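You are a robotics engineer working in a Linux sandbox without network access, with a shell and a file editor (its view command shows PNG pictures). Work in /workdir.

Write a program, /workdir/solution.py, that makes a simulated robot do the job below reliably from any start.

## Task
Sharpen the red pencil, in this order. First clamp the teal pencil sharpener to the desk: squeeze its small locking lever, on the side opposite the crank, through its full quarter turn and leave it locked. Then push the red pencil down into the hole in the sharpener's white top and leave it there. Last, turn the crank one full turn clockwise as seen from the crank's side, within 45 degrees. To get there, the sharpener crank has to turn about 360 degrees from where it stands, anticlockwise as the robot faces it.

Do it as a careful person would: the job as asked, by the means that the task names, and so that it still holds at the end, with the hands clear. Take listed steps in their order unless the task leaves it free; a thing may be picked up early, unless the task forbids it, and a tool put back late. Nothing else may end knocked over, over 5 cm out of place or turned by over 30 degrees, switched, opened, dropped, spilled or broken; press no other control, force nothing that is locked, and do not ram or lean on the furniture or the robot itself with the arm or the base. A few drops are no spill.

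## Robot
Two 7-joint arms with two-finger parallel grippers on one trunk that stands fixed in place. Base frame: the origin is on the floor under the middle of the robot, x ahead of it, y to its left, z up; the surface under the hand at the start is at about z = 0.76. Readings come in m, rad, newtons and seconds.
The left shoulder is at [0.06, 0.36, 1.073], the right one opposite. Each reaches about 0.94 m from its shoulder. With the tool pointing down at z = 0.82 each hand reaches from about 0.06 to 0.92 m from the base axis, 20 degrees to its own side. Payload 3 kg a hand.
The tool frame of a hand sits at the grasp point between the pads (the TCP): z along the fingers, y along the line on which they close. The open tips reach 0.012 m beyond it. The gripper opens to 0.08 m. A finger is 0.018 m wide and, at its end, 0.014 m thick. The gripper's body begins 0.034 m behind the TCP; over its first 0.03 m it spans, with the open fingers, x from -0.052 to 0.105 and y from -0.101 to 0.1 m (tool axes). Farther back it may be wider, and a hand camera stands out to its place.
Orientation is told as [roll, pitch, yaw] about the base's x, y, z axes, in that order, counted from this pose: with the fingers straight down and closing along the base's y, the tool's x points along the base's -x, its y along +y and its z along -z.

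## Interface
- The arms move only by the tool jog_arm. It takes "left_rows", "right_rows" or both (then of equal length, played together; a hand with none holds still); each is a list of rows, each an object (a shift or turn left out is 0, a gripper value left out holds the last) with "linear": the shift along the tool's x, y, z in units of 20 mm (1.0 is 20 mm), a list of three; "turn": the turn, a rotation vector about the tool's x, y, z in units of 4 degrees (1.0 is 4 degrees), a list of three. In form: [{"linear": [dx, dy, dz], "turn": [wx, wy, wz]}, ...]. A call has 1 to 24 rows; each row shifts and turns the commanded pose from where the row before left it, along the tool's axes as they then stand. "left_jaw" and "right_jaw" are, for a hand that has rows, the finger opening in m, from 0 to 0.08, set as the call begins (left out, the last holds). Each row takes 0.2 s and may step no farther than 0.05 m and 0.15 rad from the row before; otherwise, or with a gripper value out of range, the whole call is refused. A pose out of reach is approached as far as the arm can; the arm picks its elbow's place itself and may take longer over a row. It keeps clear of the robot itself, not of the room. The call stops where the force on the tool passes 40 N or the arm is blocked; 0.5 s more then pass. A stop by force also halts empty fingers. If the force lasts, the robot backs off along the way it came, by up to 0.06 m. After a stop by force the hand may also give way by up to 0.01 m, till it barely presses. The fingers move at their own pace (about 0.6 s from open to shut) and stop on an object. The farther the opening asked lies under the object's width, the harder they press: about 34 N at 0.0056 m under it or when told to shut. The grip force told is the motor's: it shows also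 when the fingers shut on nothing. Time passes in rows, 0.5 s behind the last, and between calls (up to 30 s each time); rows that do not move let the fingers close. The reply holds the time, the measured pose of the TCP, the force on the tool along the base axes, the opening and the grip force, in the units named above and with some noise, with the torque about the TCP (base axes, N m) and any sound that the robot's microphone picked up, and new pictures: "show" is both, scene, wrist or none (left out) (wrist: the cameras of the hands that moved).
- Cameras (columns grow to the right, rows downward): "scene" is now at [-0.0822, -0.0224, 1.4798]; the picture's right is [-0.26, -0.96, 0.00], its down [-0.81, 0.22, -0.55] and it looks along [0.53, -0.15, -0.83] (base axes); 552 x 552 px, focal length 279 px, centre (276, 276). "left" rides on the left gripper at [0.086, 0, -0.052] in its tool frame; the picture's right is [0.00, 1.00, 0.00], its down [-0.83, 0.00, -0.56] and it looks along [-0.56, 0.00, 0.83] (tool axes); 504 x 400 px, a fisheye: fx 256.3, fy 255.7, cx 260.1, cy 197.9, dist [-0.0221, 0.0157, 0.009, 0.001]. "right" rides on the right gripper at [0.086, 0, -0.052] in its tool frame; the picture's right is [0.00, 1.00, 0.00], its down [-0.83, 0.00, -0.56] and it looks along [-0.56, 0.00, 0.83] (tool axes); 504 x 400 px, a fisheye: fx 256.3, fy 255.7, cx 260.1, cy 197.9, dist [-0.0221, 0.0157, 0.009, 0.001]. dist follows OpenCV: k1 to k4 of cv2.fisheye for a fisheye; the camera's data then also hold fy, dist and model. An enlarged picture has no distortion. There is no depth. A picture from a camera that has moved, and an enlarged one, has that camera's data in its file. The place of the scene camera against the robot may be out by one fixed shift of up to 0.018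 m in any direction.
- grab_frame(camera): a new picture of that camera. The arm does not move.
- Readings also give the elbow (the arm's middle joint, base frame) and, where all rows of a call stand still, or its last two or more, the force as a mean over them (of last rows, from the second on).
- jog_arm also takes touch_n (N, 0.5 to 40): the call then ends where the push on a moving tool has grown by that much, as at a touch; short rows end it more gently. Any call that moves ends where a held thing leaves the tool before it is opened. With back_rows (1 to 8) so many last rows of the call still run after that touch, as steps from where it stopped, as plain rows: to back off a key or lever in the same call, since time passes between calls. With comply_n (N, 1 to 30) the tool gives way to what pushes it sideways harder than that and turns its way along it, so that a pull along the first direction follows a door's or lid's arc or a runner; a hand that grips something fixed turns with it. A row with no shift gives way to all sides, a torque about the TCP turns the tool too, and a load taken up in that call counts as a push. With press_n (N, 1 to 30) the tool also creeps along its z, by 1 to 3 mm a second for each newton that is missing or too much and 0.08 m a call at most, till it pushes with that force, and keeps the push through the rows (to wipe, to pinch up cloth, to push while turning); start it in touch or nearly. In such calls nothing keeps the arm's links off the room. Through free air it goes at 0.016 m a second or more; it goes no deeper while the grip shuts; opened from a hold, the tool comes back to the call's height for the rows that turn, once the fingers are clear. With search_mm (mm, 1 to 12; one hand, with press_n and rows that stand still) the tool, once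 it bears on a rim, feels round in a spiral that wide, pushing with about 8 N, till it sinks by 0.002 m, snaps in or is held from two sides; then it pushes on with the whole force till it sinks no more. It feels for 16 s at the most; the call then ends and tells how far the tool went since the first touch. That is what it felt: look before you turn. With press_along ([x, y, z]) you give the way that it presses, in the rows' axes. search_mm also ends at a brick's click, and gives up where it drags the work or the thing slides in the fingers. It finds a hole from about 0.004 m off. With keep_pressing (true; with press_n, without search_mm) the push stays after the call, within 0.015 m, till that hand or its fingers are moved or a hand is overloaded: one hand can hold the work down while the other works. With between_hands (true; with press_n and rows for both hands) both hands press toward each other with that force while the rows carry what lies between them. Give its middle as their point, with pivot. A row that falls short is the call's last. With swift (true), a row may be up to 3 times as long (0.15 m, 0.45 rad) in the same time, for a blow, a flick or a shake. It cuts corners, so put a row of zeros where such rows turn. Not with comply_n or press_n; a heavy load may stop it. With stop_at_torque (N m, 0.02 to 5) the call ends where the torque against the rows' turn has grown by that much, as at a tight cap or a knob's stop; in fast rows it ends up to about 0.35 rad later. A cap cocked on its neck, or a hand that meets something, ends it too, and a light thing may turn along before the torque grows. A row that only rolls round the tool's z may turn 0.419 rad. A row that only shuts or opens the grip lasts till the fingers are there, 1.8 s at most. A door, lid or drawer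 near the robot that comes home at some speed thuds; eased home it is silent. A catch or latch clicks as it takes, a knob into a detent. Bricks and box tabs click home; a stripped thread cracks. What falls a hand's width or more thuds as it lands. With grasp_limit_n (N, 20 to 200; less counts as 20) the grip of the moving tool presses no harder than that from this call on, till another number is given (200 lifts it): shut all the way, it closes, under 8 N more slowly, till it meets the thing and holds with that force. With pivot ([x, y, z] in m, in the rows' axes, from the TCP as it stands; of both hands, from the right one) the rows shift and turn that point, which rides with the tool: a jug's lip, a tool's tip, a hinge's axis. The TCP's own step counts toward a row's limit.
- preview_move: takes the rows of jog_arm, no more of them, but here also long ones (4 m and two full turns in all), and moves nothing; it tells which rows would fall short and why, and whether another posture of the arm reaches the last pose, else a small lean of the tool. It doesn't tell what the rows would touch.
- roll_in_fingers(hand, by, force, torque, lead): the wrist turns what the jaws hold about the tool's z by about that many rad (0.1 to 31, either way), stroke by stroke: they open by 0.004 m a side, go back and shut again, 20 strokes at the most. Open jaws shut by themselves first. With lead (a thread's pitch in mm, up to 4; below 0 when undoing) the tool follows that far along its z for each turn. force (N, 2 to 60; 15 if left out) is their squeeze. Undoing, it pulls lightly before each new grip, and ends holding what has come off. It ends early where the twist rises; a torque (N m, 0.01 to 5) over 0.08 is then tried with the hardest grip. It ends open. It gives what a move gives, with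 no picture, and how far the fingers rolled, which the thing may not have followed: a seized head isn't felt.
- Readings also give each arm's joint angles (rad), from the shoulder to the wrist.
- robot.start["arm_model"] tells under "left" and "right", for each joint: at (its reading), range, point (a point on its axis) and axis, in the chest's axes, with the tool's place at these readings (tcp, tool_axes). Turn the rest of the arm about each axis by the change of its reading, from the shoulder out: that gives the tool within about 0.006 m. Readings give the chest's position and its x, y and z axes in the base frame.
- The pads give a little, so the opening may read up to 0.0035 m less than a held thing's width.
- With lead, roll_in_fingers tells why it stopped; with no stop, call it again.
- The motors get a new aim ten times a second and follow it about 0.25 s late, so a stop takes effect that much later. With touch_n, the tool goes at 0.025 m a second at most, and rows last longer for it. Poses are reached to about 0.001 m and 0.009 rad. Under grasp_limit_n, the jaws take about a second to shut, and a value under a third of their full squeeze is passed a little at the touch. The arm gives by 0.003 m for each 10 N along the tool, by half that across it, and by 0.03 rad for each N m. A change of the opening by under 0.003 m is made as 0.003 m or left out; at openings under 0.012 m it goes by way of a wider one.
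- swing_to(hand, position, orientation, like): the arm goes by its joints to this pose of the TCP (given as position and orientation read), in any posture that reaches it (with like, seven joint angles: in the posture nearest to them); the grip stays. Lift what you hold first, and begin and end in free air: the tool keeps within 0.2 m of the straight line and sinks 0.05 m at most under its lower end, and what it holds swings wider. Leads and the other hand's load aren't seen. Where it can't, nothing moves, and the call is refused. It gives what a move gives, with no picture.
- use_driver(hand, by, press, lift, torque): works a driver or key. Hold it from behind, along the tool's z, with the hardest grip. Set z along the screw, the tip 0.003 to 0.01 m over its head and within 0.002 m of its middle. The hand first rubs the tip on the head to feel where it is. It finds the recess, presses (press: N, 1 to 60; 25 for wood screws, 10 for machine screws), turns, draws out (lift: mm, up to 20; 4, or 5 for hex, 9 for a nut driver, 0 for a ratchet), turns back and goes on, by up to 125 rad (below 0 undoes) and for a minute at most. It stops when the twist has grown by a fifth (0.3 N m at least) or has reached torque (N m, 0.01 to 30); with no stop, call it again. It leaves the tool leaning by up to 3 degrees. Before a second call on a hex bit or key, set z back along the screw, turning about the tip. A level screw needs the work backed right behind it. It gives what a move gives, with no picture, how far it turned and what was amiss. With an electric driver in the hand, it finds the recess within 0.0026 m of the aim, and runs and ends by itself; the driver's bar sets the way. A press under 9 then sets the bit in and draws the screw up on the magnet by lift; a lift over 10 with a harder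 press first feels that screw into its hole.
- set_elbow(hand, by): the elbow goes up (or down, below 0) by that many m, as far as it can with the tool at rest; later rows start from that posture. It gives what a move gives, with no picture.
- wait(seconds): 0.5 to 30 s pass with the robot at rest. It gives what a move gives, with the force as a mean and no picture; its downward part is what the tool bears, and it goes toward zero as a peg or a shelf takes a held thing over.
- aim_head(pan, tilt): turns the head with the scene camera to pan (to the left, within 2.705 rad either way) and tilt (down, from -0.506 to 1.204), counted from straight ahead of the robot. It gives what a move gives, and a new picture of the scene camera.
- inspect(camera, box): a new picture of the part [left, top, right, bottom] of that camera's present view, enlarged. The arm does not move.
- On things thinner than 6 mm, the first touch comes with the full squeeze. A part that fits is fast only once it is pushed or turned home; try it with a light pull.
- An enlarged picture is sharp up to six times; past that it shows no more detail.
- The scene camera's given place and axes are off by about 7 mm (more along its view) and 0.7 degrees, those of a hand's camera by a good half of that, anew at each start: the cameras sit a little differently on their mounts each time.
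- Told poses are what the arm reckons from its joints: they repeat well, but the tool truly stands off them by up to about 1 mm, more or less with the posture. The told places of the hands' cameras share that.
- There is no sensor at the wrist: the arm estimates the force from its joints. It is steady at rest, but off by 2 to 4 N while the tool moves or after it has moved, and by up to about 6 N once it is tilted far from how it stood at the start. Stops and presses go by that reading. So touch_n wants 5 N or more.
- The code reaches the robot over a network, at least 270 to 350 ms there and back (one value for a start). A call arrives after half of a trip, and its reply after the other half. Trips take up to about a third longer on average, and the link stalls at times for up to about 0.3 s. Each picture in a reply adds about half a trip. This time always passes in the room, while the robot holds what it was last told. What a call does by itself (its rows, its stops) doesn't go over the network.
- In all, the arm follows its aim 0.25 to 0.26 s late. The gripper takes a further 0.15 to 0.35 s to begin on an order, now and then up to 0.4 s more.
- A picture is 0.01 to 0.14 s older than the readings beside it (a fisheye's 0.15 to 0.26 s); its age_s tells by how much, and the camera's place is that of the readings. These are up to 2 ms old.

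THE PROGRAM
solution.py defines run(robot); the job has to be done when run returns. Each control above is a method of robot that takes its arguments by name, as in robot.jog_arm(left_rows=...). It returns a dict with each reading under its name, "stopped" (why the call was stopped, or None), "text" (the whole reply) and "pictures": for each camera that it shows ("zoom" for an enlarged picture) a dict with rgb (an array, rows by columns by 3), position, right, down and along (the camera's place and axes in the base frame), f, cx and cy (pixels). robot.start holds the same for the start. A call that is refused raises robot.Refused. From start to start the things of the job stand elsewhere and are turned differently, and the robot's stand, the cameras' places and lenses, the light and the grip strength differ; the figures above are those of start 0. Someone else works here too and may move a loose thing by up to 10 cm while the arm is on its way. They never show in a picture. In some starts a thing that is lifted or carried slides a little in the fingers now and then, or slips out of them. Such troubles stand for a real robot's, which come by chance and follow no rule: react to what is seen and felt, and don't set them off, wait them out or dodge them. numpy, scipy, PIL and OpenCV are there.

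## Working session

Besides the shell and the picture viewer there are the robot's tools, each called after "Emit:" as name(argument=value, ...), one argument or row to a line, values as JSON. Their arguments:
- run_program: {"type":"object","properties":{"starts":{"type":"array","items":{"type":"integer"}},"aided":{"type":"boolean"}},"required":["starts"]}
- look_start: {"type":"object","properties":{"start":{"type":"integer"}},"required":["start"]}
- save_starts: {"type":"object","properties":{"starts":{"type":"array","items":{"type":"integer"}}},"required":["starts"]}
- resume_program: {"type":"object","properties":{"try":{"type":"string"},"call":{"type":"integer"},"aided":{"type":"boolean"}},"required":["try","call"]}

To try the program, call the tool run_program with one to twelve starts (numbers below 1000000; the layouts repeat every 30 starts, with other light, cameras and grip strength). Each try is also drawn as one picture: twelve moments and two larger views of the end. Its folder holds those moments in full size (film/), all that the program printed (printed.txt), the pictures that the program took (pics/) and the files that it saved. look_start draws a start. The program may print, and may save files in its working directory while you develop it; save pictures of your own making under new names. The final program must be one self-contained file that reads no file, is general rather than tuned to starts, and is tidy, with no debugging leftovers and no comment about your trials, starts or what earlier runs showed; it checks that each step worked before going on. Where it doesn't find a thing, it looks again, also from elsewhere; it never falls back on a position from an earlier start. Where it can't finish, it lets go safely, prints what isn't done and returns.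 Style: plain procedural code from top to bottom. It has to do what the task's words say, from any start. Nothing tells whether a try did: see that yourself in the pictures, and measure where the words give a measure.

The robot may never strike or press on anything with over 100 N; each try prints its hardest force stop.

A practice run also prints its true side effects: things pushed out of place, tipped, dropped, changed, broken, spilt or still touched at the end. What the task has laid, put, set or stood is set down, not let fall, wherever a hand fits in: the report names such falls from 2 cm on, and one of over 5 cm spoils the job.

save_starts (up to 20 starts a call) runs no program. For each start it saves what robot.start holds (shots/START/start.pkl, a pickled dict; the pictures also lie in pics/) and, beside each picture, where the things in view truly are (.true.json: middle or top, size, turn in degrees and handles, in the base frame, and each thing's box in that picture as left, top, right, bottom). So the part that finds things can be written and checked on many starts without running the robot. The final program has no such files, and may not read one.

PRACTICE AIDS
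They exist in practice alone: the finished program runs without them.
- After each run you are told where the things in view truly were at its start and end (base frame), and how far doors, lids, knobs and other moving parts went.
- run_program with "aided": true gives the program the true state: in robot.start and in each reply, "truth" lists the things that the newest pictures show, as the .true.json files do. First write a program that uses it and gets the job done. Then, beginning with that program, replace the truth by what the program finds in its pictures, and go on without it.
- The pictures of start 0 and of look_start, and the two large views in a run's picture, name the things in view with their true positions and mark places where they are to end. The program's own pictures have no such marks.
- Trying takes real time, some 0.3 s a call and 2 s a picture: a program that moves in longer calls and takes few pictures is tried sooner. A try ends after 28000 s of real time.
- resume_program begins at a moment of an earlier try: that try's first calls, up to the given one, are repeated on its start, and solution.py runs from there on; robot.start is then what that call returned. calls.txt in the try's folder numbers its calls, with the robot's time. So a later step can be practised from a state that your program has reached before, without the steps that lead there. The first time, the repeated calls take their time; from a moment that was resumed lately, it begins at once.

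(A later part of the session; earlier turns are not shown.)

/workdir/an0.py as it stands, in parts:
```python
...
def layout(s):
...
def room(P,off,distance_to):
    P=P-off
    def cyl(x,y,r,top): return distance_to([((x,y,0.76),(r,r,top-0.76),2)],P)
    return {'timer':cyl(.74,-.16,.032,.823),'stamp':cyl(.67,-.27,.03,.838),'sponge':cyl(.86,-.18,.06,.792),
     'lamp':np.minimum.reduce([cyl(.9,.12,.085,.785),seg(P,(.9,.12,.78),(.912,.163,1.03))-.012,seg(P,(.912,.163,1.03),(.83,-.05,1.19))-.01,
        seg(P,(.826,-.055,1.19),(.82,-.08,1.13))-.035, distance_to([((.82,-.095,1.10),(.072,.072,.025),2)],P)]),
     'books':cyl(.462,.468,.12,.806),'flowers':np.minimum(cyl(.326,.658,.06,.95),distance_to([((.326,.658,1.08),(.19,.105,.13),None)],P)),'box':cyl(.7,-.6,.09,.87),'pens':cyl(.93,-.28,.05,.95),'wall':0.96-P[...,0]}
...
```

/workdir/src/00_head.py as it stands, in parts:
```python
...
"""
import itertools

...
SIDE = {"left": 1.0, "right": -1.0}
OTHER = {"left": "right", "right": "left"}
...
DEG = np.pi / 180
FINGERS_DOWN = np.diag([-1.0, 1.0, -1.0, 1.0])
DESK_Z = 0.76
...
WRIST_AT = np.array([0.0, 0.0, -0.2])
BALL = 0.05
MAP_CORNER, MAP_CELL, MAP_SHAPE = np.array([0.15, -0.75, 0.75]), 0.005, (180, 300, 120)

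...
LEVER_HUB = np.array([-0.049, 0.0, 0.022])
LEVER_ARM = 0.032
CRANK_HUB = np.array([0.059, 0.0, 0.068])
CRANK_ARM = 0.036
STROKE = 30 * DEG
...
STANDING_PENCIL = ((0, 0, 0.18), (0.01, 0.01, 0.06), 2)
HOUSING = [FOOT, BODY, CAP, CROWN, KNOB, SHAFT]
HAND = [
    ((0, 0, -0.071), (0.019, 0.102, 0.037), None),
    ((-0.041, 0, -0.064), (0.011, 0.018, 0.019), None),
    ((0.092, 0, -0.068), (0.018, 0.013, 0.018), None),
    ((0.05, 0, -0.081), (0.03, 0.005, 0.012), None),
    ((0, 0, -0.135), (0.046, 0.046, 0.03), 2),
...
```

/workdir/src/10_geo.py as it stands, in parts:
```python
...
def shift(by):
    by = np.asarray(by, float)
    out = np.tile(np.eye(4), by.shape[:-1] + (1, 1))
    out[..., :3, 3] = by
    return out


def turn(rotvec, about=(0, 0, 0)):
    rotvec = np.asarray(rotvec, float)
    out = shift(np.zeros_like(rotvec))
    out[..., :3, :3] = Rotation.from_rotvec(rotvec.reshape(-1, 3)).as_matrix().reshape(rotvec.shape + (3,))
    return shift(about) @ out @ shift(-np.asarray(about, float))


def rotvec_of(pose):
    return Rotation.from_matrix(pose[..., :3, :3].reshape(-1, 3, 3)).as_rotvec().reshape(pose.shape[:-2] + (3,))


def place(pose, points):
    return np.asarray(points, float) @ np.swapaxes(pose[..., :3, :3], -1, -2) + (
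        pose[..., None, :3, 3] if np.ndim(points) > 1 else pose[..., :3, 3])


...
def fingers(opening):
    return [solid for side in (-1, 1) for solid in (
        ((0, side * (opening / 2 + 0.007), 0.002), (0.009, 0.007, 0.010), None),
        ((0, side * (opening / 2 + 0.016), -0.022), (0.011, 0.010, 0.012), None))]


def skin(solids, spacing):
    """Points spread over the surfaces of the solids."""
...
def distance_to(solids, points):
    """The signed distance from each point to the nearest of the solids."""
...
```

```bash
cd /workdir; cat src/20_plan.py; echo ------; cat an0.py; echo -----; cat an1.py; echo -----; cat an2.py; echo -----; cat an3.py
```

```text
# ---------------------------------------------------------------- choosing arm poses

def arm_chain(s, hand, joints):
    """The joints' points and axes and the tool's pose at these joint angles."""
    model = s["arms"][hand]
    frame = s["chest"] @ shift(np.zeros(joints.shape[:-1] + (3,)))
    points, axes = [], []
    for k, (point, axis) in enumerate(zip(model["point"], model["axis"])):
        points.append(place(frame, point))
        axes.append(frame[..., :3, :3] @ axis)
        frame = frame @ turn(np.multiply.outer(joints[..., k] - model["at"][k], axis), point)
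    tool = shift(model["tcp"])
    tool[:3, :3] = np.transpose(model["tool_axes"])
    return np.stack(points, -2), np.stack(axes, -2), frame @ tool


def arm_balls(s, hand, joints):
    """Middles of balls of BALL radius that cover the arm from the elbow to the flange."""
    points, axes, tool = arm_chain(s, hand, joints)
    elbow, wrist = points[..., 3, :], points[..., 4, :]
    plate = -SIDE[hand] * 0.07 * axes[..., 5, :]
    balls = [place(tool, (0, 0, -0.17)), place(tool, (0, 0, -0.215)), wrist, wrist + plate]
    balls += [wrist + (elbow - wrist) * part + plate * bulge
              for part, bulge in ((0.25, 1), (0.5, 0.7), (0.5, 0), (0.75, 0), (1, 0.8), (1, -0.8))]
    return np.stack(balls, -2)


def follow(s, hand, paths):
    """Joint angles along each path, elbow up, from the present ones; and how far each pose is missed."""
    low, high = np.transpose(s["arms"][hand]["range"])
    joints = np.tile(s["now"][hand + "_joint angles"], (len(paths), 1))
    angles, misses = [], []
    for goal in np.swapaxes(paths, 0, 1):
        for _ in range(6 if angles else 12):
            points, axes, tool = arm_chain(s, hand, joints)
            error = np.concatenate([goal[:, :3, 3] - tool[:, :3, 3], 0.2 * rotvec_of(goal @ np.linalg.inv(tool))], 1)
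            jac = np.concatenate([np.cross(axes, tool[:, None, :3, 3] - points), 0.2 * axes], 2)
            drift = -0.3 * joints * (np.arange(7) == 2)
            pull = np.linalg.solve(np.swapaxes(jac, 1, 2) @ jac + 1e-4 * np.eye(6),
                                   (error - np.einsum("nj,njk->nk", drift, jac))[..., None])
            joints = np.clip(joints + np.clip((jac @ pull)[..., 0] + drift, -0.4, 0.4), low, high)
        angles.append(joints)
        misses.append(np.linalg.norm(error, axis=1))
    return np.stack(angles, 1), np.stack(misses, 1)


def lack(value, wanted, least):
    """0 where the value is as wanted, 1 where it is down to the least that will do."""
    return (np.maximum(wanted - value, 0) / (wanted - least)) ** 2


def body_gap(tool, balls, other_tool, other_balls):
    """The gap between two arms, given their tools' poses and their balls."""
    solids = HAND + fingers(0.04)
    relative = np.linalg.inv(other_tool) @ tool
    gaps = [distance_to(solids, place(relative, skin(solids, 0.04))),
            distance_to(solids, place(np.linalg.inv(other_tool), balls)) - BALL,
            distance_to(solids, place(np.linalg.inv(tool), other_balls)) - BALL,
            np.linalg.norm(balls[..., None, :] - other_balls[..., None, :, :], axis=-1).min(-1) - 2 * BALL]
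    return np.min([gap.min(-1) for gap in gaps], axis=0)


def room_gap(s, points):
    """How far the points are from the things that were mapped on the desk."""
    cells = np.clip(((points - MAP_CORNER) / MAP_CELL).astype(int), 0, np.array(MAP_SHAPE) - 1)
    return s["room"][cells[..., 0], cells[..., 1], cells[..., 2]]


def rate(s, hand, paths, solids, carried=()):
    """The cost of each path, under about 1 where it is safe, and the joint angles along it.

    It counts reach, joint limits, the sharpener's solids, the desk and the other arm. Beside and
    behind the sharpener the desk is taken to be cluttered, so low hands and high wrists cost there.
    """
    joints, miss = follow(s, hand, paths)
    low, high = np.transpose(s["arms"][hand]["range"])
    balls = arm_balls(s, hand, joints)
    points = place(paths, skin(HAND + list(carried), 0.016))
    other = OTHER[hand]
    other_balls = arm_balls(s, other, np.array(s["now"][other + "_joint angles"]))
    inward = np.linalg.inv(s["sharpener"])
    costs = [lack(-miss, -0.001, -0.004),
             lack(np.minimum(joints - low, high - joints).min(-1), 0.45, 0.08),
             lack(joints[..., 3], 1.2, 0.55),
             lack(distance_to(solids, place(inward, points)).min(-1), 0.014, 0.002),
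             lack(distance_to(solids, place(inward, balls)).min(-1) - BALL, 0.03, 0.005),
             lack(points[..., 2].min(-1) - DESK_Z, 0.035, 0.008),
             lack(balls[..., 2].min(-1) - BALL - DESK_Z, 0.15, 0.06),
             lack(body_gap(paths, balls, tool_pose(s, other), other_balls), 0.06, 0.015),
             lack(room_gap(s, points).min(-1), 0.04, 0.008),
             lack(room_gap(s, balls).min(-1) - BALL, 0.07, 0.015)]
    s["costs"] = np.array([cost.max(1) for cost in costs])
    return sum(cost.max(1) for cost in costs), joints


def travel(hand, start, goals):
    """Paths to the goals on which the wrist goes straight and the hand spins the way its last joint allows."""
    def split(pose):
        lean = pose @ FINGERS_DOWN
        spin = np.arctan2(lean[..., 1, 0] - lean[..., 0, 1], lean[..., 0, 0] + lean[..., 1, 1])
        spin = SIDE[hand] * ((SIDE[hand] * spin + 265 * DEG) % (2 * np.pi) - 265 * DEG)
        spin = np.multiply.outer(spin, Z)
        return np.concatenate([place(pose, WRIST_AT), rotvec_of(lean @ turn(-spin)), spin], -1)[..., None, :]

    mix = split(start) + (split(goals) - split(start)) * np.linspace(0.125, 1, 8)[:, None]
    return shift(mix[..., :3]) @ turn(mix[..., 3:6]) @ turn(mix[..., 6:]) @ FINGERS_DOWN @ shift(-WRIST_AT)


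def routes(s, hand, works):
    """Each series of poses with ways that lead to it from where the hand is: over the top and round the side."""
    paths = []
    for offset in (0.07 * Z, 0.03 * Z + 0.12 * SIDE[hand] * Y):
        way = [shift(offset * part) @ works[:, :1] for part in (2 / 3, 1 / 3)]
        paths.append(np.concatenate([travel(hand, tool_pose(s, hand), shift(offset) @ works[:, 0])] + way + [works], 1))
    return np.concatenate(paths)


def leaning(roll, pitch, yaw):
    """Tool poses for all mixes of these degrees: fingers down, pitched, spun, then rolled about x."""
    roll, pitch, yaw = np.transpose(list(itertools.product(roll, pitch, yaw)))[..., None] * DEG
    return turn(roll * X) @ turn(yaw * Z) @ turn(pitch * Y) @ FINGERS_DOWN


def hold_paths(s):
    """Ways to take the sharpener by its cap: poised, then round the cap."""
    grips = s["sharpener"] @ shift((0, 0, 0.101)) @ leaning([0], [-60, -45, -30, -15, 15, 30], range(0, 360, 20))
    return np.stack([grips @ shift(-back * Z) for back in (0.065, 0.04, 0.02, 0)], 1)


def lever_path(tool):
    """In the sharpener's frame: shut fingers come down beside the lever's tab and push it over."""
    tip = np.array([0, 0, 0.012])
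    points = place(tool, skin(fingers(0), 0.002) - tip)
    poses = []
    for angle in np.linspace(0, 90, 7) * DEG:
        lever = turn(angle * X)
        local = place(np.linalg.inv(lever), points)
        reach = -local[(np.abs(local[:, 0]) < 0.008) & (np.abs(local[:, 2]) < 0.008), 1].min()
        poses.append(shift(LEVER_HUB + place(lever, (-0.002, 0.003 + reach, LEVER_ARM))) @ tool @ shift(-tip))
    beside = shift(0.008 * Y) @ poses[0]
    return np.array([shift(0.03 * Z - 0.015 * X) @ beside, beside] + poses)


def lever_paths(s):
    return s["sharpener"] @ np.array([lever_path(tool) for tool in np.concatenate([leaning(range(-50, 40, 10), range(-54, -10, 6), [0]),leaning(range(-50, 40, 10), range(30, 70, 10), [180])])])


def stroke_paths(s, angle, sweep):
    """Ways to hold the crank's handle at this angle and turn with it: poses at the start and the end."""
    tools = np.concatenate([leaning(range(-60, 70, 10), range(-44, 10, 6), [180]), leaning(range(-60, 70, 10), range(30, 60, 6), [0])])
    grips = shift(place(turn(-angle * X, CRANK_HUB), CRANK_HUB + (0.011, 0, CRANK_ARM))) @ turn(sweep / 2 * X) @ tools
    grips = grips @ shift(-0.003 * Z)
    return s["sharpener"] @ np.stack([grips, turn(-sweep * X, CRANK_HUB) @ grips], 1)


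------
import pickle,json,numpy as np
def layout(s):
    T={}
    for c in ['scene','left','right']:
        for t in json.load(open(f'/workdir/shots/{s}/pics/000_{c}.true.json'))['things']:
            T.setdefault(t['name'],[]).append(t)
    c=np.array(T['sharpener hole'][0]['top']); yaw=np.radians(T['sharpener hole'][0]['yaw']-90)
    off=np.array(T['scribbled card'][0]['centre'])-[0.6,0.26,0.76] if 'scribbled card' in T else np.array(T['rubber stamp'][0]['centre'])-[0.67,-0.27,0.799]
    pen=[t for t in T['coloured pencil'] if not(t['yaw']==90 and t['centre'][1]<-0.33)][0]
    return c,yaw,off,np.array(pen['centre']),np.radians(pen['yaw'])
def start(s): return pickle.load(open(f'/workdir/shots/{s}/start.pkl','rb'))
def seg(P,a,b):
    a=np.array(a);b=np.array(b);t=np.clip((P-a)@(b-a)/((b-a)@(b-a)),0,1);return np.linalg.norm(P-a-t[...,None]*(b-a),axis=-1)
def room(P,off,distance_to):
    P=P-off
    def cyl(x,y,r,top): return distance_to([((x,y,0.76),(r,r,top-0.76),2)],P)
    return {'timer':cyl(.74,-.16,.032,.823),'stamp':cyl(.67,-.27,.03,.838),'sponge':cyl(.86,-.18,.06,.792),
     'lamp':np.minimum.reduce([cyl(.9,.12,.085,.785),seg(P,(.9,.12,.78),(.912,.163,1.03))-.012,seg(P,(.912,.163,1.03),(.83,-.05,1.19))-.01,
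        seg(P,(.826,-.055,1.19),(.82,-.08,1.13))-.035, distance_to([((.82,-.095,1.10),(.072,.072,.025),2)],P)]),
     'books':cyl(.462,.468,.12,.806),'flowers':np.minimum(cyl(.326,.658,.06,.95),distance_to([((.326,.658,1.08),(.19,.105,.13),None)],P)),'box':cyl(.7,-.6,.09,.87),'pens':cyl(.93,-.28,.05,.95),'wall':0.96-P[...,0]}
if __name__=='__main__':
    for s in range(30):
        c,yaw,off,p,py=layout(s); print(s,(c-off)[:2].round(3),off[:2].round(2),round((np.degrees(yaw)+180)%360-180))
-----
import sys,time
exec(''.join(open(f'/workdir/src/{n}.py').read() for n in ['00_head','10_geo','20_plan']))
from an0 import *
np.set_printoptions(precision=2,suppress=True,linewidth=200)
def tool_pose(s,h): return arm_chain(s,h,np.array(s['now'][h+'_joint angles']))[2]
def mk(n,pull=0):
    st=start(n); c,yaw,off,pc,py=layout(n)
    s={'arms':st['arm_model'],'chest':shift(st['chest position']),'now':dict(st),'sharpener':shift([c[0]-pull,c[1],0.76])@turn(yaw*Z),'off':off}
    for h in SIDE:
        s['now'][h+'_joint angles']=follow(s,h,np.array([[shift([0.42,0.28*SIDE[h],1.05])@FINGERS_DOWN]*4]))[0][0,-1]
    return s
def true_gap(s,h,path,joints):
    g1=room(place(path,skin(HAND,0.01)),s['off'],distance_to); g2=room(arm_balls(s,h,joints),s['off'],distance_to)
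    g={k:min(g1[k].min(),g2[k].min()-BALL) for k in g1}; k=min(g,key=g.get); return f'{k} {g[k]*1000:.0f}'
names='miss lim elb shp shpB desk deskB arm clut lamp side'.split()
def why(s,i): return ' '.join(f'{n}{c:.1f}' for n,c in zip(names,s['costs'][:,i]) if c>0.15)
def desc(s,T):
    z=(np.linalg.inv(s['sharpener'])@T)[:3,2]; return f'b{np.degrees(np.arcsin(abs(z[0]))):.0f} f{np.degrees(np.arctan2(z[1],-z[2])):.0f}'
if __name__=='__main__':
  pull=float(sys.argv[1])
  for n in range(30):
    s=mk(n,pull); t=time.time(); out=[]
    for h in SIDE:
        P=routes(s,h,lever_paths(s)); c,J=rate(s,h,P,HOUSING); i=c.argmin()
        out.append((c[i],h[0],i//64,desc(s,P[i,-1]),why(s,i),true_gap(s,h,P[i],J[i])))
    o=min(out); line=f'{n:2d} yaw {np.degrees(rotvec_of(s["sharpener"])[2]):4.0f} LEV {o[0]:.1f} '+' '.join(map(str,o[1:]))
    out=[]
    for h in SIDE:
        W=[]
        for k in (0,2.5,5.5,8.5):
            S=stroke_paths(s,k*30*DEG,30*DEG)
            P=np.concatenate([travel(h,tool_pose(s,h),S[:,0])[:,1::2],S[:,:1],S],1)
            J0=follow(s,h,P)[0][:,-2]
            s2=dict(s,now=dict(s['now'])); s2['now'][h+'_joint angles']=J0[len(J0)//2]
            c,J=rate(s2,h,np.concatenate([S[:,:1],S],1)[:,[0,1,2]],HOUSING+[STANDING_PENCIL]); i=c.argmin()
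            W.append((c[i],desc(s,S[i,0]),why(s2,i),true_gap(s,h,S[i],J[i])))
        out.append((max(W)[0],h[0],max(W)[1:],min(W,key=lambda w:float(w[3].split()[1]))[3]))
    o=min(out); print(line.ljust(85),f'CRK {o[0]:.1f}',*o[1:],f'{time.time()-t:.0f}s',flush=True)
-----
from an1 import *
names[8:]=['room','roomB']
G=np.stack(np.meshgrid(*[np.arange(n) for n in MAP_SHAPE],indexing='ij'),-1).astype(np.float32)*MAP_CELL+MAP_CORNER+MAP_CELL/2
cache={}
def mk2(n,pull=0):
    s=mk(n,pull); k=tuple(s['off'].round(2))
    if k not in cache: cache[k]=np.minimum.reduce(list(room(G,s['off'],distance_to).values())).astype(np.float32)
    s['room']=cache[k]; return s
def evalu(s):
    out=[]
    for h in SIDE:
        P=routes(s,h,lever_paths(s)); c,J=rate(s,h,P,HOUSING); i=c.argmin()
        out.append((c[i],h[0],i//(len(P)//2),'F' if i%(len(P)//2)>=72 else '',desc(s,P[i,-1]),why(s,i),true_gap(s,h,P[i],J[i])))
    o=min(out); line=f'LEV {o[0]:.1f} '+' '.join(map(str,o[1:]))
    out=[]
    for h in SIDE:
      for fl in (0,1):
        W=[]
        for k in (0,2,4,5,6,7,9):
            S=stroke_paths(s,k*30*DEG,30*DEG); S=S[117:] if fl else S[:117]
            if k==0:
                s2=dict(s,now=dict(s['now'])); s2['now'][h+'_joint angles']=follow(s,h,travel(h,tool_pose(s,h),S[len(S)//2,:1]))[0][0,-1]
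            c,J=rate(s2,h,S,HOUSING+[STANDING_PENCIL]); i=c.argmin()
            W.append((c[i],k,desc(s,S[i,0]),why(s2,i),true_gap(s,h,S[i],J[i])))
        out.append((max(W)[0],h[0]+'F'*fl,max(W)[1:],min(W,key=lambda w:float(w[4].split()[1]))[4]))
    o=min(out); return line.ljust(65)+f' CRK {o[0]:.1f} '+' '.join(map(str,o[1:]))
if __name__=='__main__':
  for n in (0,1,6,8,11,13,14,18,21,24,25,27,29):
    for pull in (0,0.035):
        s=mk2(n,pull); print(f'{n:2d} {pull:.3f} {np.degrees(rotvec_of(s["sharpener"])[2]):4.0f}',evalu(s),flush=True)
-----
import sys
from an2 import *
import an1
an1.joints_of=joints_of=lambda s,h: np.array(s['now'][h+'_joint angles'])
LW=lever_works(); print(len(LW))
for n in eval(sys.argv[1]):
    s=mk2(n); s['lever works']=LW; T0=s['sharpener']; res=[]
    t=time.time()
    for d,a in [((0,0),0)]+list(itertools.product([(-0.04,0),(-0.028,0.028),(-0.028,-0.028)],[-22,0,22])):
        s2=supposing(s,shift([*d,0])@T0@turn(a*DEG*Z))
        l=lever_choice(s2); k=crank_choice(s2)
        res.append((l[0]+k[0],f'{d} {a} L {l[0]:.1f} {l[1][0]} {true_gap(s2,l[1],l[2],l[3])} C {k[0]:.1f} {k[1][0]}{int(k[2])}'))
        if res[0][0]<1: break
    print(f'{n:2d} {np.degrees(rotvec_of(T0)[2]):4.0f}',res[0][1].ljust(45),'|',min(res)[1],f'{time.time()-t:.0f}s',flush=True)
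```

```bash
cd /workdir; cat lib0.py; echo -----; cat solution.py; echo ----; cat mp.py; cat meas.py
```

```text
import numpy as np, cv2, pickle
from scipy.spatial.transform import Rotation as Rot
R0=np.diag([-1.,1.,-1.])
def pose(r,h):
    return np.array(r[h+'_position']), Rot.from_euler('xyz',r[h+'_orientation']).as_matrix()@R0
def rpy(R): return Rot.from_matrix(R@R0).as_euler('xyz').tolist()
def unit(v): v=np.array(v,float); return v/np.linalg.norm(v)
def rows_to(p,R,p1,R1,step=0.04,turn=0.12):
    w=Rot.from_matrix(R.T@R1).as_rotvec()
    n=int(max(1,np.ceil(np.linalg.norm(p1-p)/step),np.ceil(np.linalg.norm(w)/turn)))
    rows=[]
    for i in range(n):
        Ri=R@Rot.from_rotvec(w*i/n).as_matrix()
        rows.append({'linear':(Ri.T@(p1-p)/n/0.02).tolist(),'turn':(np.degrees(w/n)/4).tolist()})
    return rows
S={}
def move(robot,h,p1,R1,step=0.04,turn=0.12,**kw):
    p,R=pose(S['r'],h)
    rows=rows_to(p,R,np.array(p1,float),R1,step,turn)
    while rows:
        S['r']=robot.jog_arm(**{h+'_rows':rows[:24]},**kw); rows=rows[24:]
        if S['r']['stopped']: print('STOP',S['r']['stopped']); break
    return S['r']
def project(pic,P):
    d=np.array(P,float)-pic['position']
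    x,y,z=d@pic['right'],d@pic['down'],d@pic['along']
    if 'dist' in pic:
        r=np.hypot(x,y)+1e-12; t=np.arctan2(r,z); k=pic['dist']
        td=t*(1+k[0]*t**2+k[1]*t**4+k[2]*t**6+k[3]*t**8)
        return np.stack([pic['f']*td*x/r+pic['cx'],pic['fy']*td*y/r+pic['cy']],-1)
    return np.stack([pic['f']*x/z+pic['cx'],pic.get('fy',pic['f'])*y/z+pic['cy']],-1)
def truth(r,name):
    t=r['truth']; t=t['things'] if isinstance(t,dict) else t
    return [x for x in t if x['name']==name]
CAM=np.array([0.086,0,-0.052]); 
def look_pose(target,az,elev,dist):
    "camera looks at target along azimuth az, elev down"
    pitch=-(np.radians(56)-elev)
    R=Rot.from_euler('xyz',[0,pitch,az]).as_matrix()@R0
    along=R@unit([-0.56,0,0.83])
    return np.array(target)-along*dist-R@CAM,R
def frame(r):
    c=np.array(truth(r,'sharpener hole')[0]['top']); k=truth(r,'sharpener crank')[0]
    u=-unit(k['axis']); c[2]=0
    return c,np.stack([u,np.cross([0,0,1],u),[0,0,1]],1)
def toolR(z,x):
    z=unit(z); x=unit(np.array(x)-z*(z@x)); return np.stack([x,np.cross(z,x),z],1)
def sh(r): return [(t['name'][-5:],t.get('now'),t.get('centre'),t.get('yaw'),t.get('tilt')) for n in ('suction lever','sharpener crank','pencil sharpener') for t in truth(r,n)]
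-----
import numpy as np, cv2, pickle
from scipy.spatial.transform import Rotation as Rot
R0=np.diag([-1.,1.,-1.])
def pose(r,h):
    return np.array(r[h+'_position']), Rot.from_euler('xyz',r[h+'_orientation']).as_matrix()@R0
def rpy(R): return Rot.from_matrix(R@R0).as_euler('xyz').tolist()
def unit(v): v=np.array(v,float); return v/np.linalg.norm(v)
def rows_to(p,R,p1,R1,step=0.04,turn=0.12):
    w=Rot.from_matrix(R.T@R1).as_rotvec()
    n=int(max(1,np.ceil(np.linalg.norm(p1-p)/step),np.ceil(np.linalg.norm(w)/turn)))
    rows=[]
    for i in range(n):
        Ri=R@Rot.from_rotvec(w*i/n).as_matrix()
        rows.append({'linear':(Ri.T@(p1-p)/n/0.02).tolist(),'turn':(np.degrees(w/n)/4).tolist()})
    return rows
S={}
def move(robot,h,p1,R1,step=0.04,turn=0.12,**kw):
    p,R=pose(S['r'],h)
    rows=rows_to(p,R,np.array(p1,float),R1,step,turn)
    while rows:
        S['r']=robot.jog_arm(**{h+'_rows':rows[:24]},**kw); rows=rows[24:]
        if S['r']['stopped']: print('STOP',S['r']['stopped']); break
    return S['r']
def project(pic,P):
    d=np.array(P,float)-pic['position']
    x,y,z=d@pic['right'],d@pic['down'],d@pic['along']
    if 'dist' in pic:
        r=np.hypot(x,y)+1e-12; t=np.arctan2(r,z); k=pic['dist']
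        td=t*(1+k[0]*t**2+k[1]*t**4+k[2]*t**6+k[3]*t**8)
        return np.stack([pic['f']*td*x/r+pic['cx'],pic['fy']*td*y/r+pic['cy']],-1)
    return np.stack([pic['f']*x/z+pic['cx'],pic.get('fy',pic['f'])*y/z+pic['cy']],-1)
def truth(r,name):
    t=r['truth']; t=t['things'] if isinstance(t,dict) else t
    return [x for x in t if x['name']==name]
CAM=np.array([0.086,0,-0.052]); 
def look_pose(target,az,elev,dist):
    "camera looks at target along azimuth az, elev down"
    pitch=-(np.radians(56)-elev)
    R=Rot.from_euler('xyz',[0,pitch,az]).as_matrix()@R0
    along=R@unit([-0.56,0,0.83])
    return np.array(target)-along*dist-R@CAM,R
def frame(r):
    c=np.array(truth(r,'sharpener hole')[0]['top']); k=truth(r,'sharpener crank')[0]
    u=-unit(k['axis']); c[2]=0
    return c,np.stack([u,np.cross([0,0,1],u),[0,0,1]],1)
def toolR(z,x):
    z=unit(z); x=unit(np.array(x)-z*(z@x)); return np.stack([x,np.cross(z,x),z],1)
def sh(r): return [(t['name'][-5:],t.get('now'),t.get('centre'),t.get('yaw'),t.get('tilt')) for n in ('suction lever','sharpener crank','pencil sharpener') for t in truth(r,n)]
def run(robot):
    S['r']=robot.start
    c=np.array([0.599,0.152,0]); u=np.array([0,-1.,0]); F=np.stack([u,np.cross([0,0,1],u),[0,0,1]],1)
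    p,Rr=look_pose(c+[0,0,0.82],np.radians(60),np.radians(40),0.38)
    r=move(robot,'right',p,Rr,show='both')
    h='left'
    move(robot,h,[0.45,0.2,1.0],R0,left_jaw=0.0)
    R=toolR([1,0,-1],[-1,0,0])
    def probe(tag):
        move(robot,h,c+[-0.1,0.0,0.92],R)
        move(robot,h,c+[-0.055,0.0,0.835],R,step=0.01)
        move(robot,h,c+[-0.044,0.0,0.835],R,step=0.002)
        r=robot.wait(seconds=3); f=r['left_contact_force']
        r=robot.grab_frame(camera='right');print(tag,f,sh(r)[-1])
        move(robot,h,c+[-0.1,0.0,0.92],R,step=0.01)
    probe('first')
    for i in range(5): robot.wait(seconds=30)
    probe('after wait')
    move(robot,h,c+[0,0.0,0.92],R)
    r=move(robot,h,c+[0,0.0,0.88],R,step=0.002,touch_n=17); r=robot.wait(seconds=30); print(r['left_contact_force'])
    move(robot,h,c+[0,0.0,0.92],R)
    probe('after press')
----
import sys,cv2,numpy as np,glob
# mp.py run out cols names...
run,out,cols=sys.argv[1],sys.argv[2],int(sys.argv[3])
ims=[]
for n in sys.argv[4:]:
    for f in sorted(glob.glob(f'{run}/pics/{n}*.png')):
        im=cv2.imread(f); s=min(504/im.shape[1],504/im.shape[0]); im=cv2.resize(im,None,fx=s,fy=s)
        cv2.putText(im,f.split('/')[-1][:-4],(5,20),0,0.6,(0,255,255),2); ims.append(im)
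H=max(i.shape[0] for i in ims)
ims=[cv2.copyMakeBorder(i,0,H-i.shape[0],0,504-i.shape[1],0) for i in ims]
while len(ims)%cols: ims.append(ims[0]*0)
cv2.imwrite(out,np.vstack([np.hstack(ims[i:i+cols]) for i in range(0,len(ims),cols)]))
from lib0 import *
np.set_printoptions(precision=4,suppress=True)
def ray(pic,u):
    d=pic['along']+pic['right']*(u[0]-pic['cx'])/pic['f']+pic['down']*(u[1]-pic['cy'])/pic['f']
    return d/np.linalg.norm(d)
def hit(pic,u,p0,n):
    d=ray(pic,u); return pic['position']+d*((p0-pic['position'])@n)/(d@n)
def tri(L):
    A=np.zeros((3,3));b=np.zeros(3)
    for pic,u in L:
        d=ray(pic,u);M=np.eye(3)-np.outer(d,d);A+=M;b+=M@pic['position']
    return np.linalg.solve(A,b)
if __name__=='__main__':
    P=pickle.load(open('runs/004_start29/pics.pkl','rb'))
    def m(i,x,y): return (503-(x-504*(i%3)),503-(y-504*(i//3)))
    p,R=P[0][3]
    for n,u,off in [('box lo out',(161,262),0.018),('box hi in',(198,202),.018),('body lo',(211,302),.09),('body lo2',(287,302),.09),('body hi',(211,146),.09),('l7',(176,152),0),('l7',(322,152),0),('l7 top',(176,60),0),('cam',(432,220),.012),('cam',(411,253),.012),('cam',(371,230),.012),('cam',(398,198),.012),('stalk',(297,183),0),('tip',(233,377),.045),('tip',(267,377),.045),('fing',(228,305),.05),('fing',(270,305),.05)]:
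        print(n,R.T@(hit(P[0][1],m(0,*u),p+R[:,1]*off,R[:,1])-p))
    p,R=P[2][3]
    for n,u in [('tip',(1237,353)),('tip',(1280,353)),('pad top',(1247,323)),('finger root',(1218,283)),('finger root',(1297,283)),('finger knee',(1220,298)),('finger knee2',(1236,325)),('body',(1092,280)),('body',(1426,280)),('body top',(1426,160)),('pilot',(1411,140)),('pilot',(1405,105))]:
        print(n,R.T@(hit(P[2][1],m(2,*u),p,R[:,0])-p))
    for n,a,b in [('head top',(808,620),(1308,635)),('head rim',(840,703),(1325,712)),('elbow',(672,745),(1158,748)),('base',(700,885),(1193,918))]:
        print(n,tri([(P[4][1],m(4,*a)),(P[5][1],m(5,*b))]))
    print(hit(P[4][1],m(4,888,690),np.array([0.84,0,0]),np.array([1,0,0])),hit(P[4][1],m(4,791,715),np.array([0.84,0,0]),np.array([1,0,0])))
    print('base',[hit(P[4][1],m(4,*u),np.array([0,0,0.775]),np.array([0,0,1])) for u in [(648,905),(757,903),(700,925)]])
    print('wall',hit(P[4][1],m(4,800,876),np.array([0,0,0.76]),np.array([0,0,1])))
```

```bash
cd /workdir; cat > src/20_plan.py <<'EOF'
# ---------------------------------------------------------------- choosing arm poses

def joints_of(s, hand):
    return np.array(s["now"][hand + "_joint angles"])


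def arm_chain(s, hand, joints):
    """The joints' points and axes and the tool's pose at these joint angles."""
    model = s["arms"][hand]
    frame = s["chest"] @ shift(np.zeros(joints.shape[:-1] + (3,)))
    points, axes = [], []
    for k, (point, axis) in enumerate(zip(model["point"], model["axis"])):
        points.append(place(frame, point))
        axes.append(frame[..., :3, :3] @ axis)
        frame = frame @ turn(np.multiply.outer(joints[..., k] - model["at"][k], axis), point)
    tool = shift(model["tcp"])
    tool[:3, :3] = np.transpose(model["tool_axes"])
    return np.stack(points, -2), np.stack(axes, -2), frame @ tool


def arm_body(s, hand, joints):
    """The tool's pose, and the middles of balls of BALL radius that cover the arm from elbow to flange."""
    points, axes, tool = arm_chain(s, hand, joints)
    elbow, wrist = points[..., 3, :], points[..., 4, :]
    plate = -SIDE[hand] * 0.07 * axes[..., 5, :]
    balls = [place(tool, (0, 0, -0.17)), place(tool, (0, 0, -0.215)), wrist, wrist + plate]
    balls += [wrist + (elbow - wrist) * part + plate * bulge
              for part, bulge in ((0.25, 1), (0.5, 0.7), (0.5, 0), (0.75, 0), (1, 0.8), (1, -0.8))]
    return tool, np.stack(balls, -2)


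def travel(hand, start, goals, steps):
    """Paths to the goals on which the wrist goes straight and the hand spins the way its last joint allows."""
    def split(pose):
        lean = pose @ FINGERS_DOWN
        spin = np.arctan2(lean[..., 1, 0] - lean[..., 0, 1], lean[..., 0, 0] + lean[..., 1, 1])
        spin = SIDE[hand] * ((SIDE[hand] * spin + 260 * DEG) % (2 * np.pi) - 260 * DEG)
        spin = np.multiply.outer(spin, Z)
        return np.concatenate([place(pose, WRIST_AT), rotvec_of(lean @ turn(-spin)), spin], -1)[..., None, :]

    mix = split(start) + (split(goals) - split(start)) * (np.arange(1, steps + 1) / steps)[:, None]
    return shift(mix[..., :3]) @ turn(mix[..., 3:6]) @ turn(mix[..., 6:]) @ FINGERS_DOWN @ shift(-WRIST_AT)


def follow(s, hand, paths):
    """Joint angles along each path, elbow up, coming from the present ones; and how far each pose is missed."""
    low, high = np.transpose(s["arms"][hand]["range"])
    joints = np.tile(joints_of(s, hand), (len(paths), 1))
    lead_in = travel(hand, arm_chain(s, hand, joints[0])[2], paths[:, 0], 4)
    angles, misses = [], []
    for goal in np.swapaxes(np.concatenate([lead_in, paths], 1), 0, 1):
        for _ in range(4):
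            points, axes, tool = arm_chain(s, hand, joints)
            error = np.concatenate([goal[:, :3, 3] - tool[:, :3, 3], 0.2 * rotvec_of(goal @ np.linalg.inv(tool))], 1)
            jac = np.concatenate([np.cross(axes, tool[:, None, :3, 3] - points), 0.2 * axes], 2)
            drift = -0.3 * joints * (np.arange(7) == 2)
            pull = np.linalg.solve(np.swapaxes(jac, 1, 2) @ jac + 1e-4 * np.eye(6),
                                   (error - np.einsum("nj,njk->nk", drift, jac))[..., None])
            joints = np.clip(joints + np.clip((jac @ pull)[..., 0] + drift, -0.4, 0.4), low, high)
        angles.append(joints)
        misses.append(np.linalg.norm(error, axis=1))
    return np.stack(angles[4:], 1), np.stack(misses[4:], 1)


def lack(value, wanted, least):
    """0 where the value is as wanted, 1 where it is down to the least that will do."""
    return (np.maximum(wanted - value, 0) / (wanted - least)) ** 2


def arms_cost(tool, balls, other_tool, other_balls):
    """The cost of two arms coming near each other, given their tools' poses and their balls."""
    solids = HAND + fingers(0.04)
    gaps = [distance_to(solids, place(np.linalg.inv(other_tool) @ tool, skin(solids, 0.04))),
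            distance_to(solids, place(np.linalg.inv(other_tool), balls)) - BALL,
            distance_to(solids, place(np.linalg.inv(tool), other_balls)) - BALL,
            np.linalg.norm(balls[..., None, :] - other_balls[..., None, :, :], axis=-1).min(-1) - 2 * BALL]
    return lack(np.min([gap.min(-1) for gap in gaps], axis=0), 0.06, 0.025)


def room_gap(s, points):
    """How far the points are from the things that were mapped on the desk."""
    cells = np.clip(((points - MAP_CORNER) / MAP_CELL).astype(int), 0, np.array(MAP_SHAPE) - 1)
    return s["room"][cells[..., 0], cells[..., 1], cells[..., 2]]


def rate(s, hand, paths, carried=()):
    """The cost of each path, under about 1 where it is safe, and the joint angles along it.

    It counts reach, joint limits, the sharpener, the desk, the other things on it and the other arm.
    """
    joints, miss = follow(s, hand, paths)
    low, high = np.transpose(s["arms"][hand]["range"])
    balls = arm_body(s, hand, joints)[1]
    points = place(paths, skin(HAND + list(carried), 0.016))
    inward = np.linalg.inv(s["sharpener"])
    costs = [lack(-miss, -0.001, -0.004),
             lack(np.minimum(joints - low, high - joints).min(-1), 0.45, 0.08),
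             lack(joints[..., 3], 1.2, 0.6),
             lack(distance_to(s["solids"], place(inward, points)).min(-1), 0.012, 0.004),
             lack(distance_to(s["solids"], place(inward, balls)).min(-1) - BALL, 0.03, 0.005),
             lack(points[..., 2].min(-1) - DESK_Z, 0.03, 0.012),
             lack(balls[..., 2].min(-1) - BALL - DESK_Z, 0.13, 0.06),
             arms_cost(paths, balls, *arm_body(s, OTHER[hand], joints_of(s, OTHER[hand]))),
             lack(room_gap(s, points).min(-1), 0.04, 0.015),
             lack(room_gap(s, balls).min(-1) - BALL, 0.07, 0.03)]
    s["costs"] = np.array([cost.max(1) for cost in costs])  #DBG
    return sum(cost.max(1) for cost in costs), joints


def best_routes(s, hand, works, bias=0, carried=(), keep=12):
    """The cheapest of these series of poses, each with a way to it from where the hand is.

    Gives their costs, their poses and the joint angles along them, the cheapest first.
    """
    bias = np.zeros(len(works)) + bias
    best = np.argsort(rate(s, hand, works, carried)[0] + bias)[:keep]
    start = arm_chain(s, hand, joints_of(s, hand))[2]
    paths = []
    for offset in np.array([(0, 0, 0.07), (0, 0.13, 0.03), (-0.08, 0.16, 0.02), (-0.1, 0, 0.05)]) * (1, SIDE[hand], 1):
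        way = [shift(offset * part) @ works[best, :1] for part in (2 / 3, 1 / 3)]
        paths.append(np.concatenate([travel(hand, start, shift(offset) @ works[best, 0], WAY - 2), *way, works[best]], 1))
    paths = np.concatenate(paths)
    cost, joints = rate(s, hand, paths, carried)
    cost = cost + np.tile(bias[best], 4) + np.repeat([0, 0.05, 0.1, 0.05], len(best))
    order = np.argsort(cost)
    s["costs"] = s["costs"][:, order]  #DBG
    return cost[order], paths[order], joints[order]


def supposing(s, hand=None, joints=None, **changes):
    """A copy of the state in which an arm stands elsewhere or something else is changed."""
    now = dict(s["now"], **({hand + "_joint angles": joints} if hand else {}))
    return dict(s, now=now, **changes)


def leaning(roll, pitch, yaw):
    """Tool poses for all mixes of these degrees: fingers down, pitched, spun, then rolled about x."""
    roll, pitch, yaw = np.transpose(list(itertools.product(roll, pitch, yaw)))[..., None] * DEG
    return turn(roll * X) @ turn(yaw * Z) @ turn(pitch * Y) @ FINGERS_DOWN


def hold_works():
    """In the sharpener's frame: ways to take it by its cap, from poised to round the cap."""
    grips = shift((0, 0, 0.101)) @ leaning([0], [-60, -45, -30, -15, 15, 30], range(0, 360, 20))
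    return np.stack([grips @ shift(-back * Z) for back in (0.06, 0.03, 0)], 1)


def lever_work(tool):
    """In the sharpener's frame: shut fingers come down beside the lever's tab and push it over."""
    tool = tool @ shift(-FINGER_END)
    points = place(tool, skin(fingers(0)[::2], 0.002))
    outward = min(-0.002, 0.012 - points[:, 0].max())
    poses = []
    for angle in np.linspace(0, 90, 7) * DEG:
        local = place(turn(-angle * X), points) + outward * X
        reach = -local[(np.abs(local[:, 0]) < 0.008) & (np.abs(local[:, 2]) < 0.008), 1].min()
        poses.append(shift(LEVER_HUB + place(turn(angle * X), (outward, 0.003 + reach, LEVER_ARM))) @ tool)
    beside = shift(0.008 * Y) @ poses[0]
    return np.array([shift(0.03 * Z - 0.015 * X) @ beside, beside] + poses)


@functools.cache
def lever_works():
    tools = np.concatenate([leaning([-20, 0, 20], [-24, -32, -40, -50], range(-60, 61, 15)),
                            leaning([-20, 0, 20], [32, 42, 52], range(135, 226, 15))])
    works = np.array([lever_work(tool) for tool in tools])
    return works[distance_to(HOUSING, place(works, skin(HAND + fingers(0), 0.008))).min(axis=(1, 2)) > 0.004]


def lever_choice(s):
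    """The cheapest way to hold the sharpener with one hand and push its lever with the other.

    Gives the cost, the pushing hand, its path and the holding hand's path.
    """
    options = []
    for hand in SIDE:
        works = lever_works()
        push_cost, pushes, push_joints = best_routes(s, hand, s["sharpener"] @ works, 0.5 * np.abs(works[:, 0, 1, 2]))
        hold_cost, holds, hold_joints = best_routes(s, OTHER[hand], s["sharpener"] @ hold_works(), keep=40)
        pusher = arm_body(s, hand, push_joints[:16, None, 3::2])
        holder = arm_body(s, OTHER[hand], hold_joints[None, :, -1:])
        cost = push_cost[:16, None] + hold_cost + arms_cost(*pusher, *holder).max(-1)
        push, hold = np.unravel_index(cost.argmin(), cost.shape)
        s["dbg"+hand] = (push_cost[0], hold_cost[0], push_joints[push], hold_joints[hold])  #DBG
        options.append((cost.min(), hand, pushes[push], holds[hold]))
    return min(options, key=lambda option: option[0])


def stroke_works(angle, sweep, camera_outside):
    """In the sharpener's frame: ways to hold the crank's handle at this angle and go on with it by sweep.

    The handle doesn't spin, so the hand turns along as far as the handle would else roll out of the fingers.
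    """
    rolls = range(-60, 61, 15)
    tools = leaning(rolls, range(30, 61, 10), [0]) if camera_outside else leaning(rolls, range(-38, 5, 7), [180])
    twist = sweep * abs(np.sin(angle + sweep / 2))
    return np.stack([shift(place(turn(-(angle + sweep * part) * X, CRANK_HUB), CRANK_HUB + (0.01, 0, CRANK_ARM)))
                     @ turn(twist * (0.5 - part) * X) @ tools @ shift(-0.003 * Z) for part in (0, 1)], 1)


def crank_choice(s):
    """The hand, and the way round that it is held, for which the worst stroke of the crank is cheapest."""
    s = supposing(s, solids=HOUSING + [STANDING_PENCIL])
    options = []
    for hand, camera_outside in itertools.product(SIDE, (False, True)):
        works = np.concatenate([stroke_works(k * STROKE, STROKE, camera_outside) for k in (0, 2, 4, 5, 6, 7, 9)])
        cost = rate(s, hand, s["sharpener"] @ works)[0].reshape(7, -1)
        options.append((cost.min(1).max(), hand, camera_outside))
    return min(options)
EOF
python - <<'EOF'
p='/workdir/src/00_head.py'; t=open(p).read()
t=t.replace("import itertools","import functools\nimport itertools").replace("BALL = 0.05\n","FINGER_END = np.array([0.0, 0.0, 0.012])\nBALL = 0.05\nWAY = 10\n")
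open(p,'w').write(t)
EOF
cat > an3.py <<'EOF'
import sys,time
exec(''.join(open(f'/workdir/src/{n}.py').read() for n in ['00_head','10_geo','20_plan']))
from an0 import *
np.set_printoptions(precision=2,suppress=True,linewidth=200)
G=np.stack(np.meshgrid(*[np.arange(n) for n in MAP_SHAPE],indexing='ij'),-1).astype(np.float32)*MAP_CELL+MAP_CORNER+MAP_CELL/2
cache={}
def mk(n):
    st=start(n); c,yaw,off,pc,py=layout(n)
    s={'arms':st['arm_model'],'chest':shift(st['chest position']),'now':dict(st),'sharpener':shift([c[0],c[1],0.76])@turn(yaw*Z),'off':off,'solids':HOUSING}
    for h in SIDE:
        s['now'][h+'_joint angles']=follow(s,h,np.array([[shift([0.42,0.3*SIDE[h],1.05])@FINGERS_DOWN]*4]))[0][0,-1]
    k=tuple(s['off'].round(2))
    if k not in cache: cache[k]=np.minimum.reduce(list(room(G,s['off'],distance_to).values())).astype(np.float32)
    s['room']=cache[k]; return s
def true_gap(s,h,path,joints):
    g1=room(place(path,skin(HAND,0.01)),s['off'],distance_to); g2=room(arm_body(s,h,joints)[1],s['off'],distance_to)
    g={k:min(g1[k].min(),g2[k].min()-BALL) for k in g1}; k=min(g,key=g.get); return f'{k} {g[k]*1000:.0f}'
names='miss lim elb shp shpB desk deskB arm room roomB'.split()
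def why(s,i): return ' '.join(f'{n}{c:.1f}' for n,c in zip(names,s['costs'][:,i]) if c>0.15)
if __name__=='__main__':
  print(len(lever_works()))
  for n in eval(sys.argv[1]):
    s=mk(n); T0=s['sharpener']; res=[]
    t=time.time()
    for d,a in [((0,0),0)]+list(itertools.product([(-0.04,0),(-0.028,0.028),(-0.028,-0.028)],[-22,0,22])):
        s2=supposing(s,sharpener=shift([*d,0])@T0@turn(a*DEG*Z))
        l=lever_choice(s2); k=crank_choice(s2); D=s2['dbg'+l[1]]
        res.append((l[0]+k[0],f'{d} {a} L {l[0]:.1f}({D[0]:.1f},{D[1]:.1f}) {l[1][0]} {true_gap(s2,l[1],l[2],D[2])} C {k[0]:.1f} {k[1][0]}{int(k[2])}'))
        if res[0][0]<1: break
    print(f'{n:2d} {np.degrees(rotvec_of(T0)[2]):4.0f}',res[0][1].ljust(52),'|',min(res)[1] if len(res)>1 else '',f'{time.time()-t:.0f}s',flush=True)
EOF
export OMP_NUM_THREADS=1; (timeout 550 python an3.py "range(0,15)" > o1.txt 2>&1 &) ; timeout 550 python an3.py "range(15,30)" > o2.txt 2>&1; sleep 20; cat o1.txt o2.txt
```

```text
73
 0  -19 (0, 0) 0 L 3.9(0.1,0.0) l timer 151 C 6.4 r0         | (-0.04, 0) 22 L 2.3(0.2,0.0) l stamp 147 C 1.9 r0 90s
 1 -169 (0, 0) 0 L 15.3(8.4,0.0) r lamp -39 C 0.1 r0         | (-0.028, 0.028) 22 L 1.9(0.5,0.0) l timer 43 C 0.1 r0 94s
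 2   83 (0, 0) 0 L 1.9(0.2,0.0) r timer 49 C 0.2 l1          | (-0.028, 0.028) -22 L 1.3(0.1,0.0) r timer 53 C 0.2 l1 94s
 3   46 (0, 0) 0 L 2.1(0.1,0.0) r timer 50 C 0.2 l0          | (-0.028, 0.028) 22 L 1.7(0.1,0.0) r timer 64 C 0.1 l0 96s
 4  -90 (0, 0) 0 L 1.4(0.1,0.0) l books 93 C 0.1 r0          | (-0.028, -0.028) -22 L 1.3(0.0,0.0) l books 96 C 0.1 r0 85s
73
15  -20 (0, 0) 0 L 2.3(0.3,0.0) l books 147 C 0.7 l0         | (-0.04, 0) 0 L 1.9(0.4,0.0) l books 148 C 0.2 l0 89s
16  103 (0, 0) 0 L 3.1(0.1,0.0) r lamp 53 C 0.1 l0           | (-0.028, -0.028) 0 L 1.4(0.1,0.0) r timer 34 C 0.1 l0 87s
17 -173 (0, 0) 0 L 3.0(0.5,0.0) l lamp 34 C 0.1 r0           | (-0.028, -0.028) 22 L 1.4(0.1,0.0) l lamp 47 C 0.1 r0 86s
18  -67 (0, 0) 0 L 2.9(0.1,0.0) l flowers 122 C 1.1 r1       | (-0.04, 0) -22 L 3.1(0.1,0.0) l lamp 105 C 0.1 r0 91s
19  -22 (0, 0) 0 L 2.6(0.2,0.0) l books 110 C 1.3 l0         | (-0.04, 0) 0 L 2.4(0.3,0.1) l books 105 C 0.3 l0 95s
```

```bash
cd /workdir; pkill -f an3.py; python - <<'EOF'
p='/workdir/src/20_plan.py'; t=open(p).read()
t=t.replace("""    order = np.argsort(cost)
    s["costs"]""","""    order = cost.reshape(4, -1).argmin(0) * len(best) + np.arange(len(best))
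    order = order[np.argsort(cost[order])]
    s["costs"]""")
t=t.replace("""        pusher = arm_body(s, hand, push_joints[:16, None, 3::2])""","""        pusher = arm_body(s, hand, push_joints[:, None, WAY - 3::5])""")
t=t.replace("cost = push_cost[:16, None] + hold_cost","cost = push_cost[:, None] + hold_cost")
t=t.replace("""    solids = HAND + fingers(0.04)
    gaps = [distance_to(solids, place(np.linalg.inv(other_tool) @ tool, skin(solids, 0.04))),
            distance_to(solids, place(np.linalg.inv(other_tool), balls)) - BALL,
            distance_to(solids, place(np.linalg.inv(tool), other_balls)) - BALL,
            np.linalg.norm(balls[..., None, :] - other_balls[..., None, :, :], axis=-1).min(-1) - 2 * BALL]
    return lack(np.min([gap.min(-1) for gap in gaps], axis=0), 0.06, 0.025)""","""    solids = HAND + [((0, 0, -0.011), (0.011, 0.03, 0.023), None)]
    gaps = [distance_to(solids, place(np.linalg.inv(other_tool) @ tool, skin(solids, 0.05))) + 0.015,
            distance_to(solids, place(np.linalg.inv(other_tool), balls)) - BALL,
            distance_to(solids, place(np.linalg.inv(tool), other_balls)) - BALL,
            np.linalg.norm(balls[..., None, :] - other_balls[..., None, :, :], axis=-1).min(-1) - 2 * BALL]
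    return lack(np.min([gap.min(-1) for gap in gaps], axis=0), 0.055, 0.025)""")
open(p,'w').write(t)
EOF
cat > prof.py <<'EOF'
from an3 import *
import cProfile,pstats
s=mk(2); lever_works()
pr=cProfile.Profile(); pr.enable(); l=lever_choice(s); k=crank_choice(s); pr.disable(); print(l[0],k)
pstats.Stats(pr).sort_stats('cumtime').print_stats(14)
EOF
export OMP_NUM_THREADS=1; python prof.py | cut -c1-150
```

```text
1.1767156238613912 (np.float64(0.19433402391347349), 'left', True)
         568386 function calls in 3.992 seconds

   Ordered by: cumulative time
   List reduced from 150 to 14 due to restriction <14>

   ncalls  tottime  percall  cumtime  percall filename:lineno(function)
       12    0.015    0.001    3.859    0.322 <string>:220(rate)
        1    0.001    0.001    2.912    2.912 <string>:305(lever_choice)
        4    0.005    0.001    2.825    0.706 <string>:244(best_routes)
       66    1.442    0.022    2.174    0.033 <string>:121(distance_to)
        1    0.005    0.005    1.081    1.081 <string>:336(crank_choice)
       12    0.084    0.007    0.998    0.083 <string>:179(follow)
      620    0.087    0.000    0.495    0.001 <string>:141(arm_chain)
     3860    0.492    0.000    0.492    0.000 {method 'reduce' of 'numpy.ufunc' objects}
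       14    0.022    0.002    0.419    0.030 <string>:204(arms_cost)
     4614    0.323    0.000    0.346    0.000 <string>:87(place)
      458    0.071    0.000    0.340    0.001 {built-in method builtins.sum}
      660    0.077    0.000    0.305    0.000 <string>:83(rotvec_of)
     4682    0.144    0.000    0.295    0.000 <string>:76(turn)
       24    0.174    0.007    0.282    0.012 <string>:214(room_gap)
```

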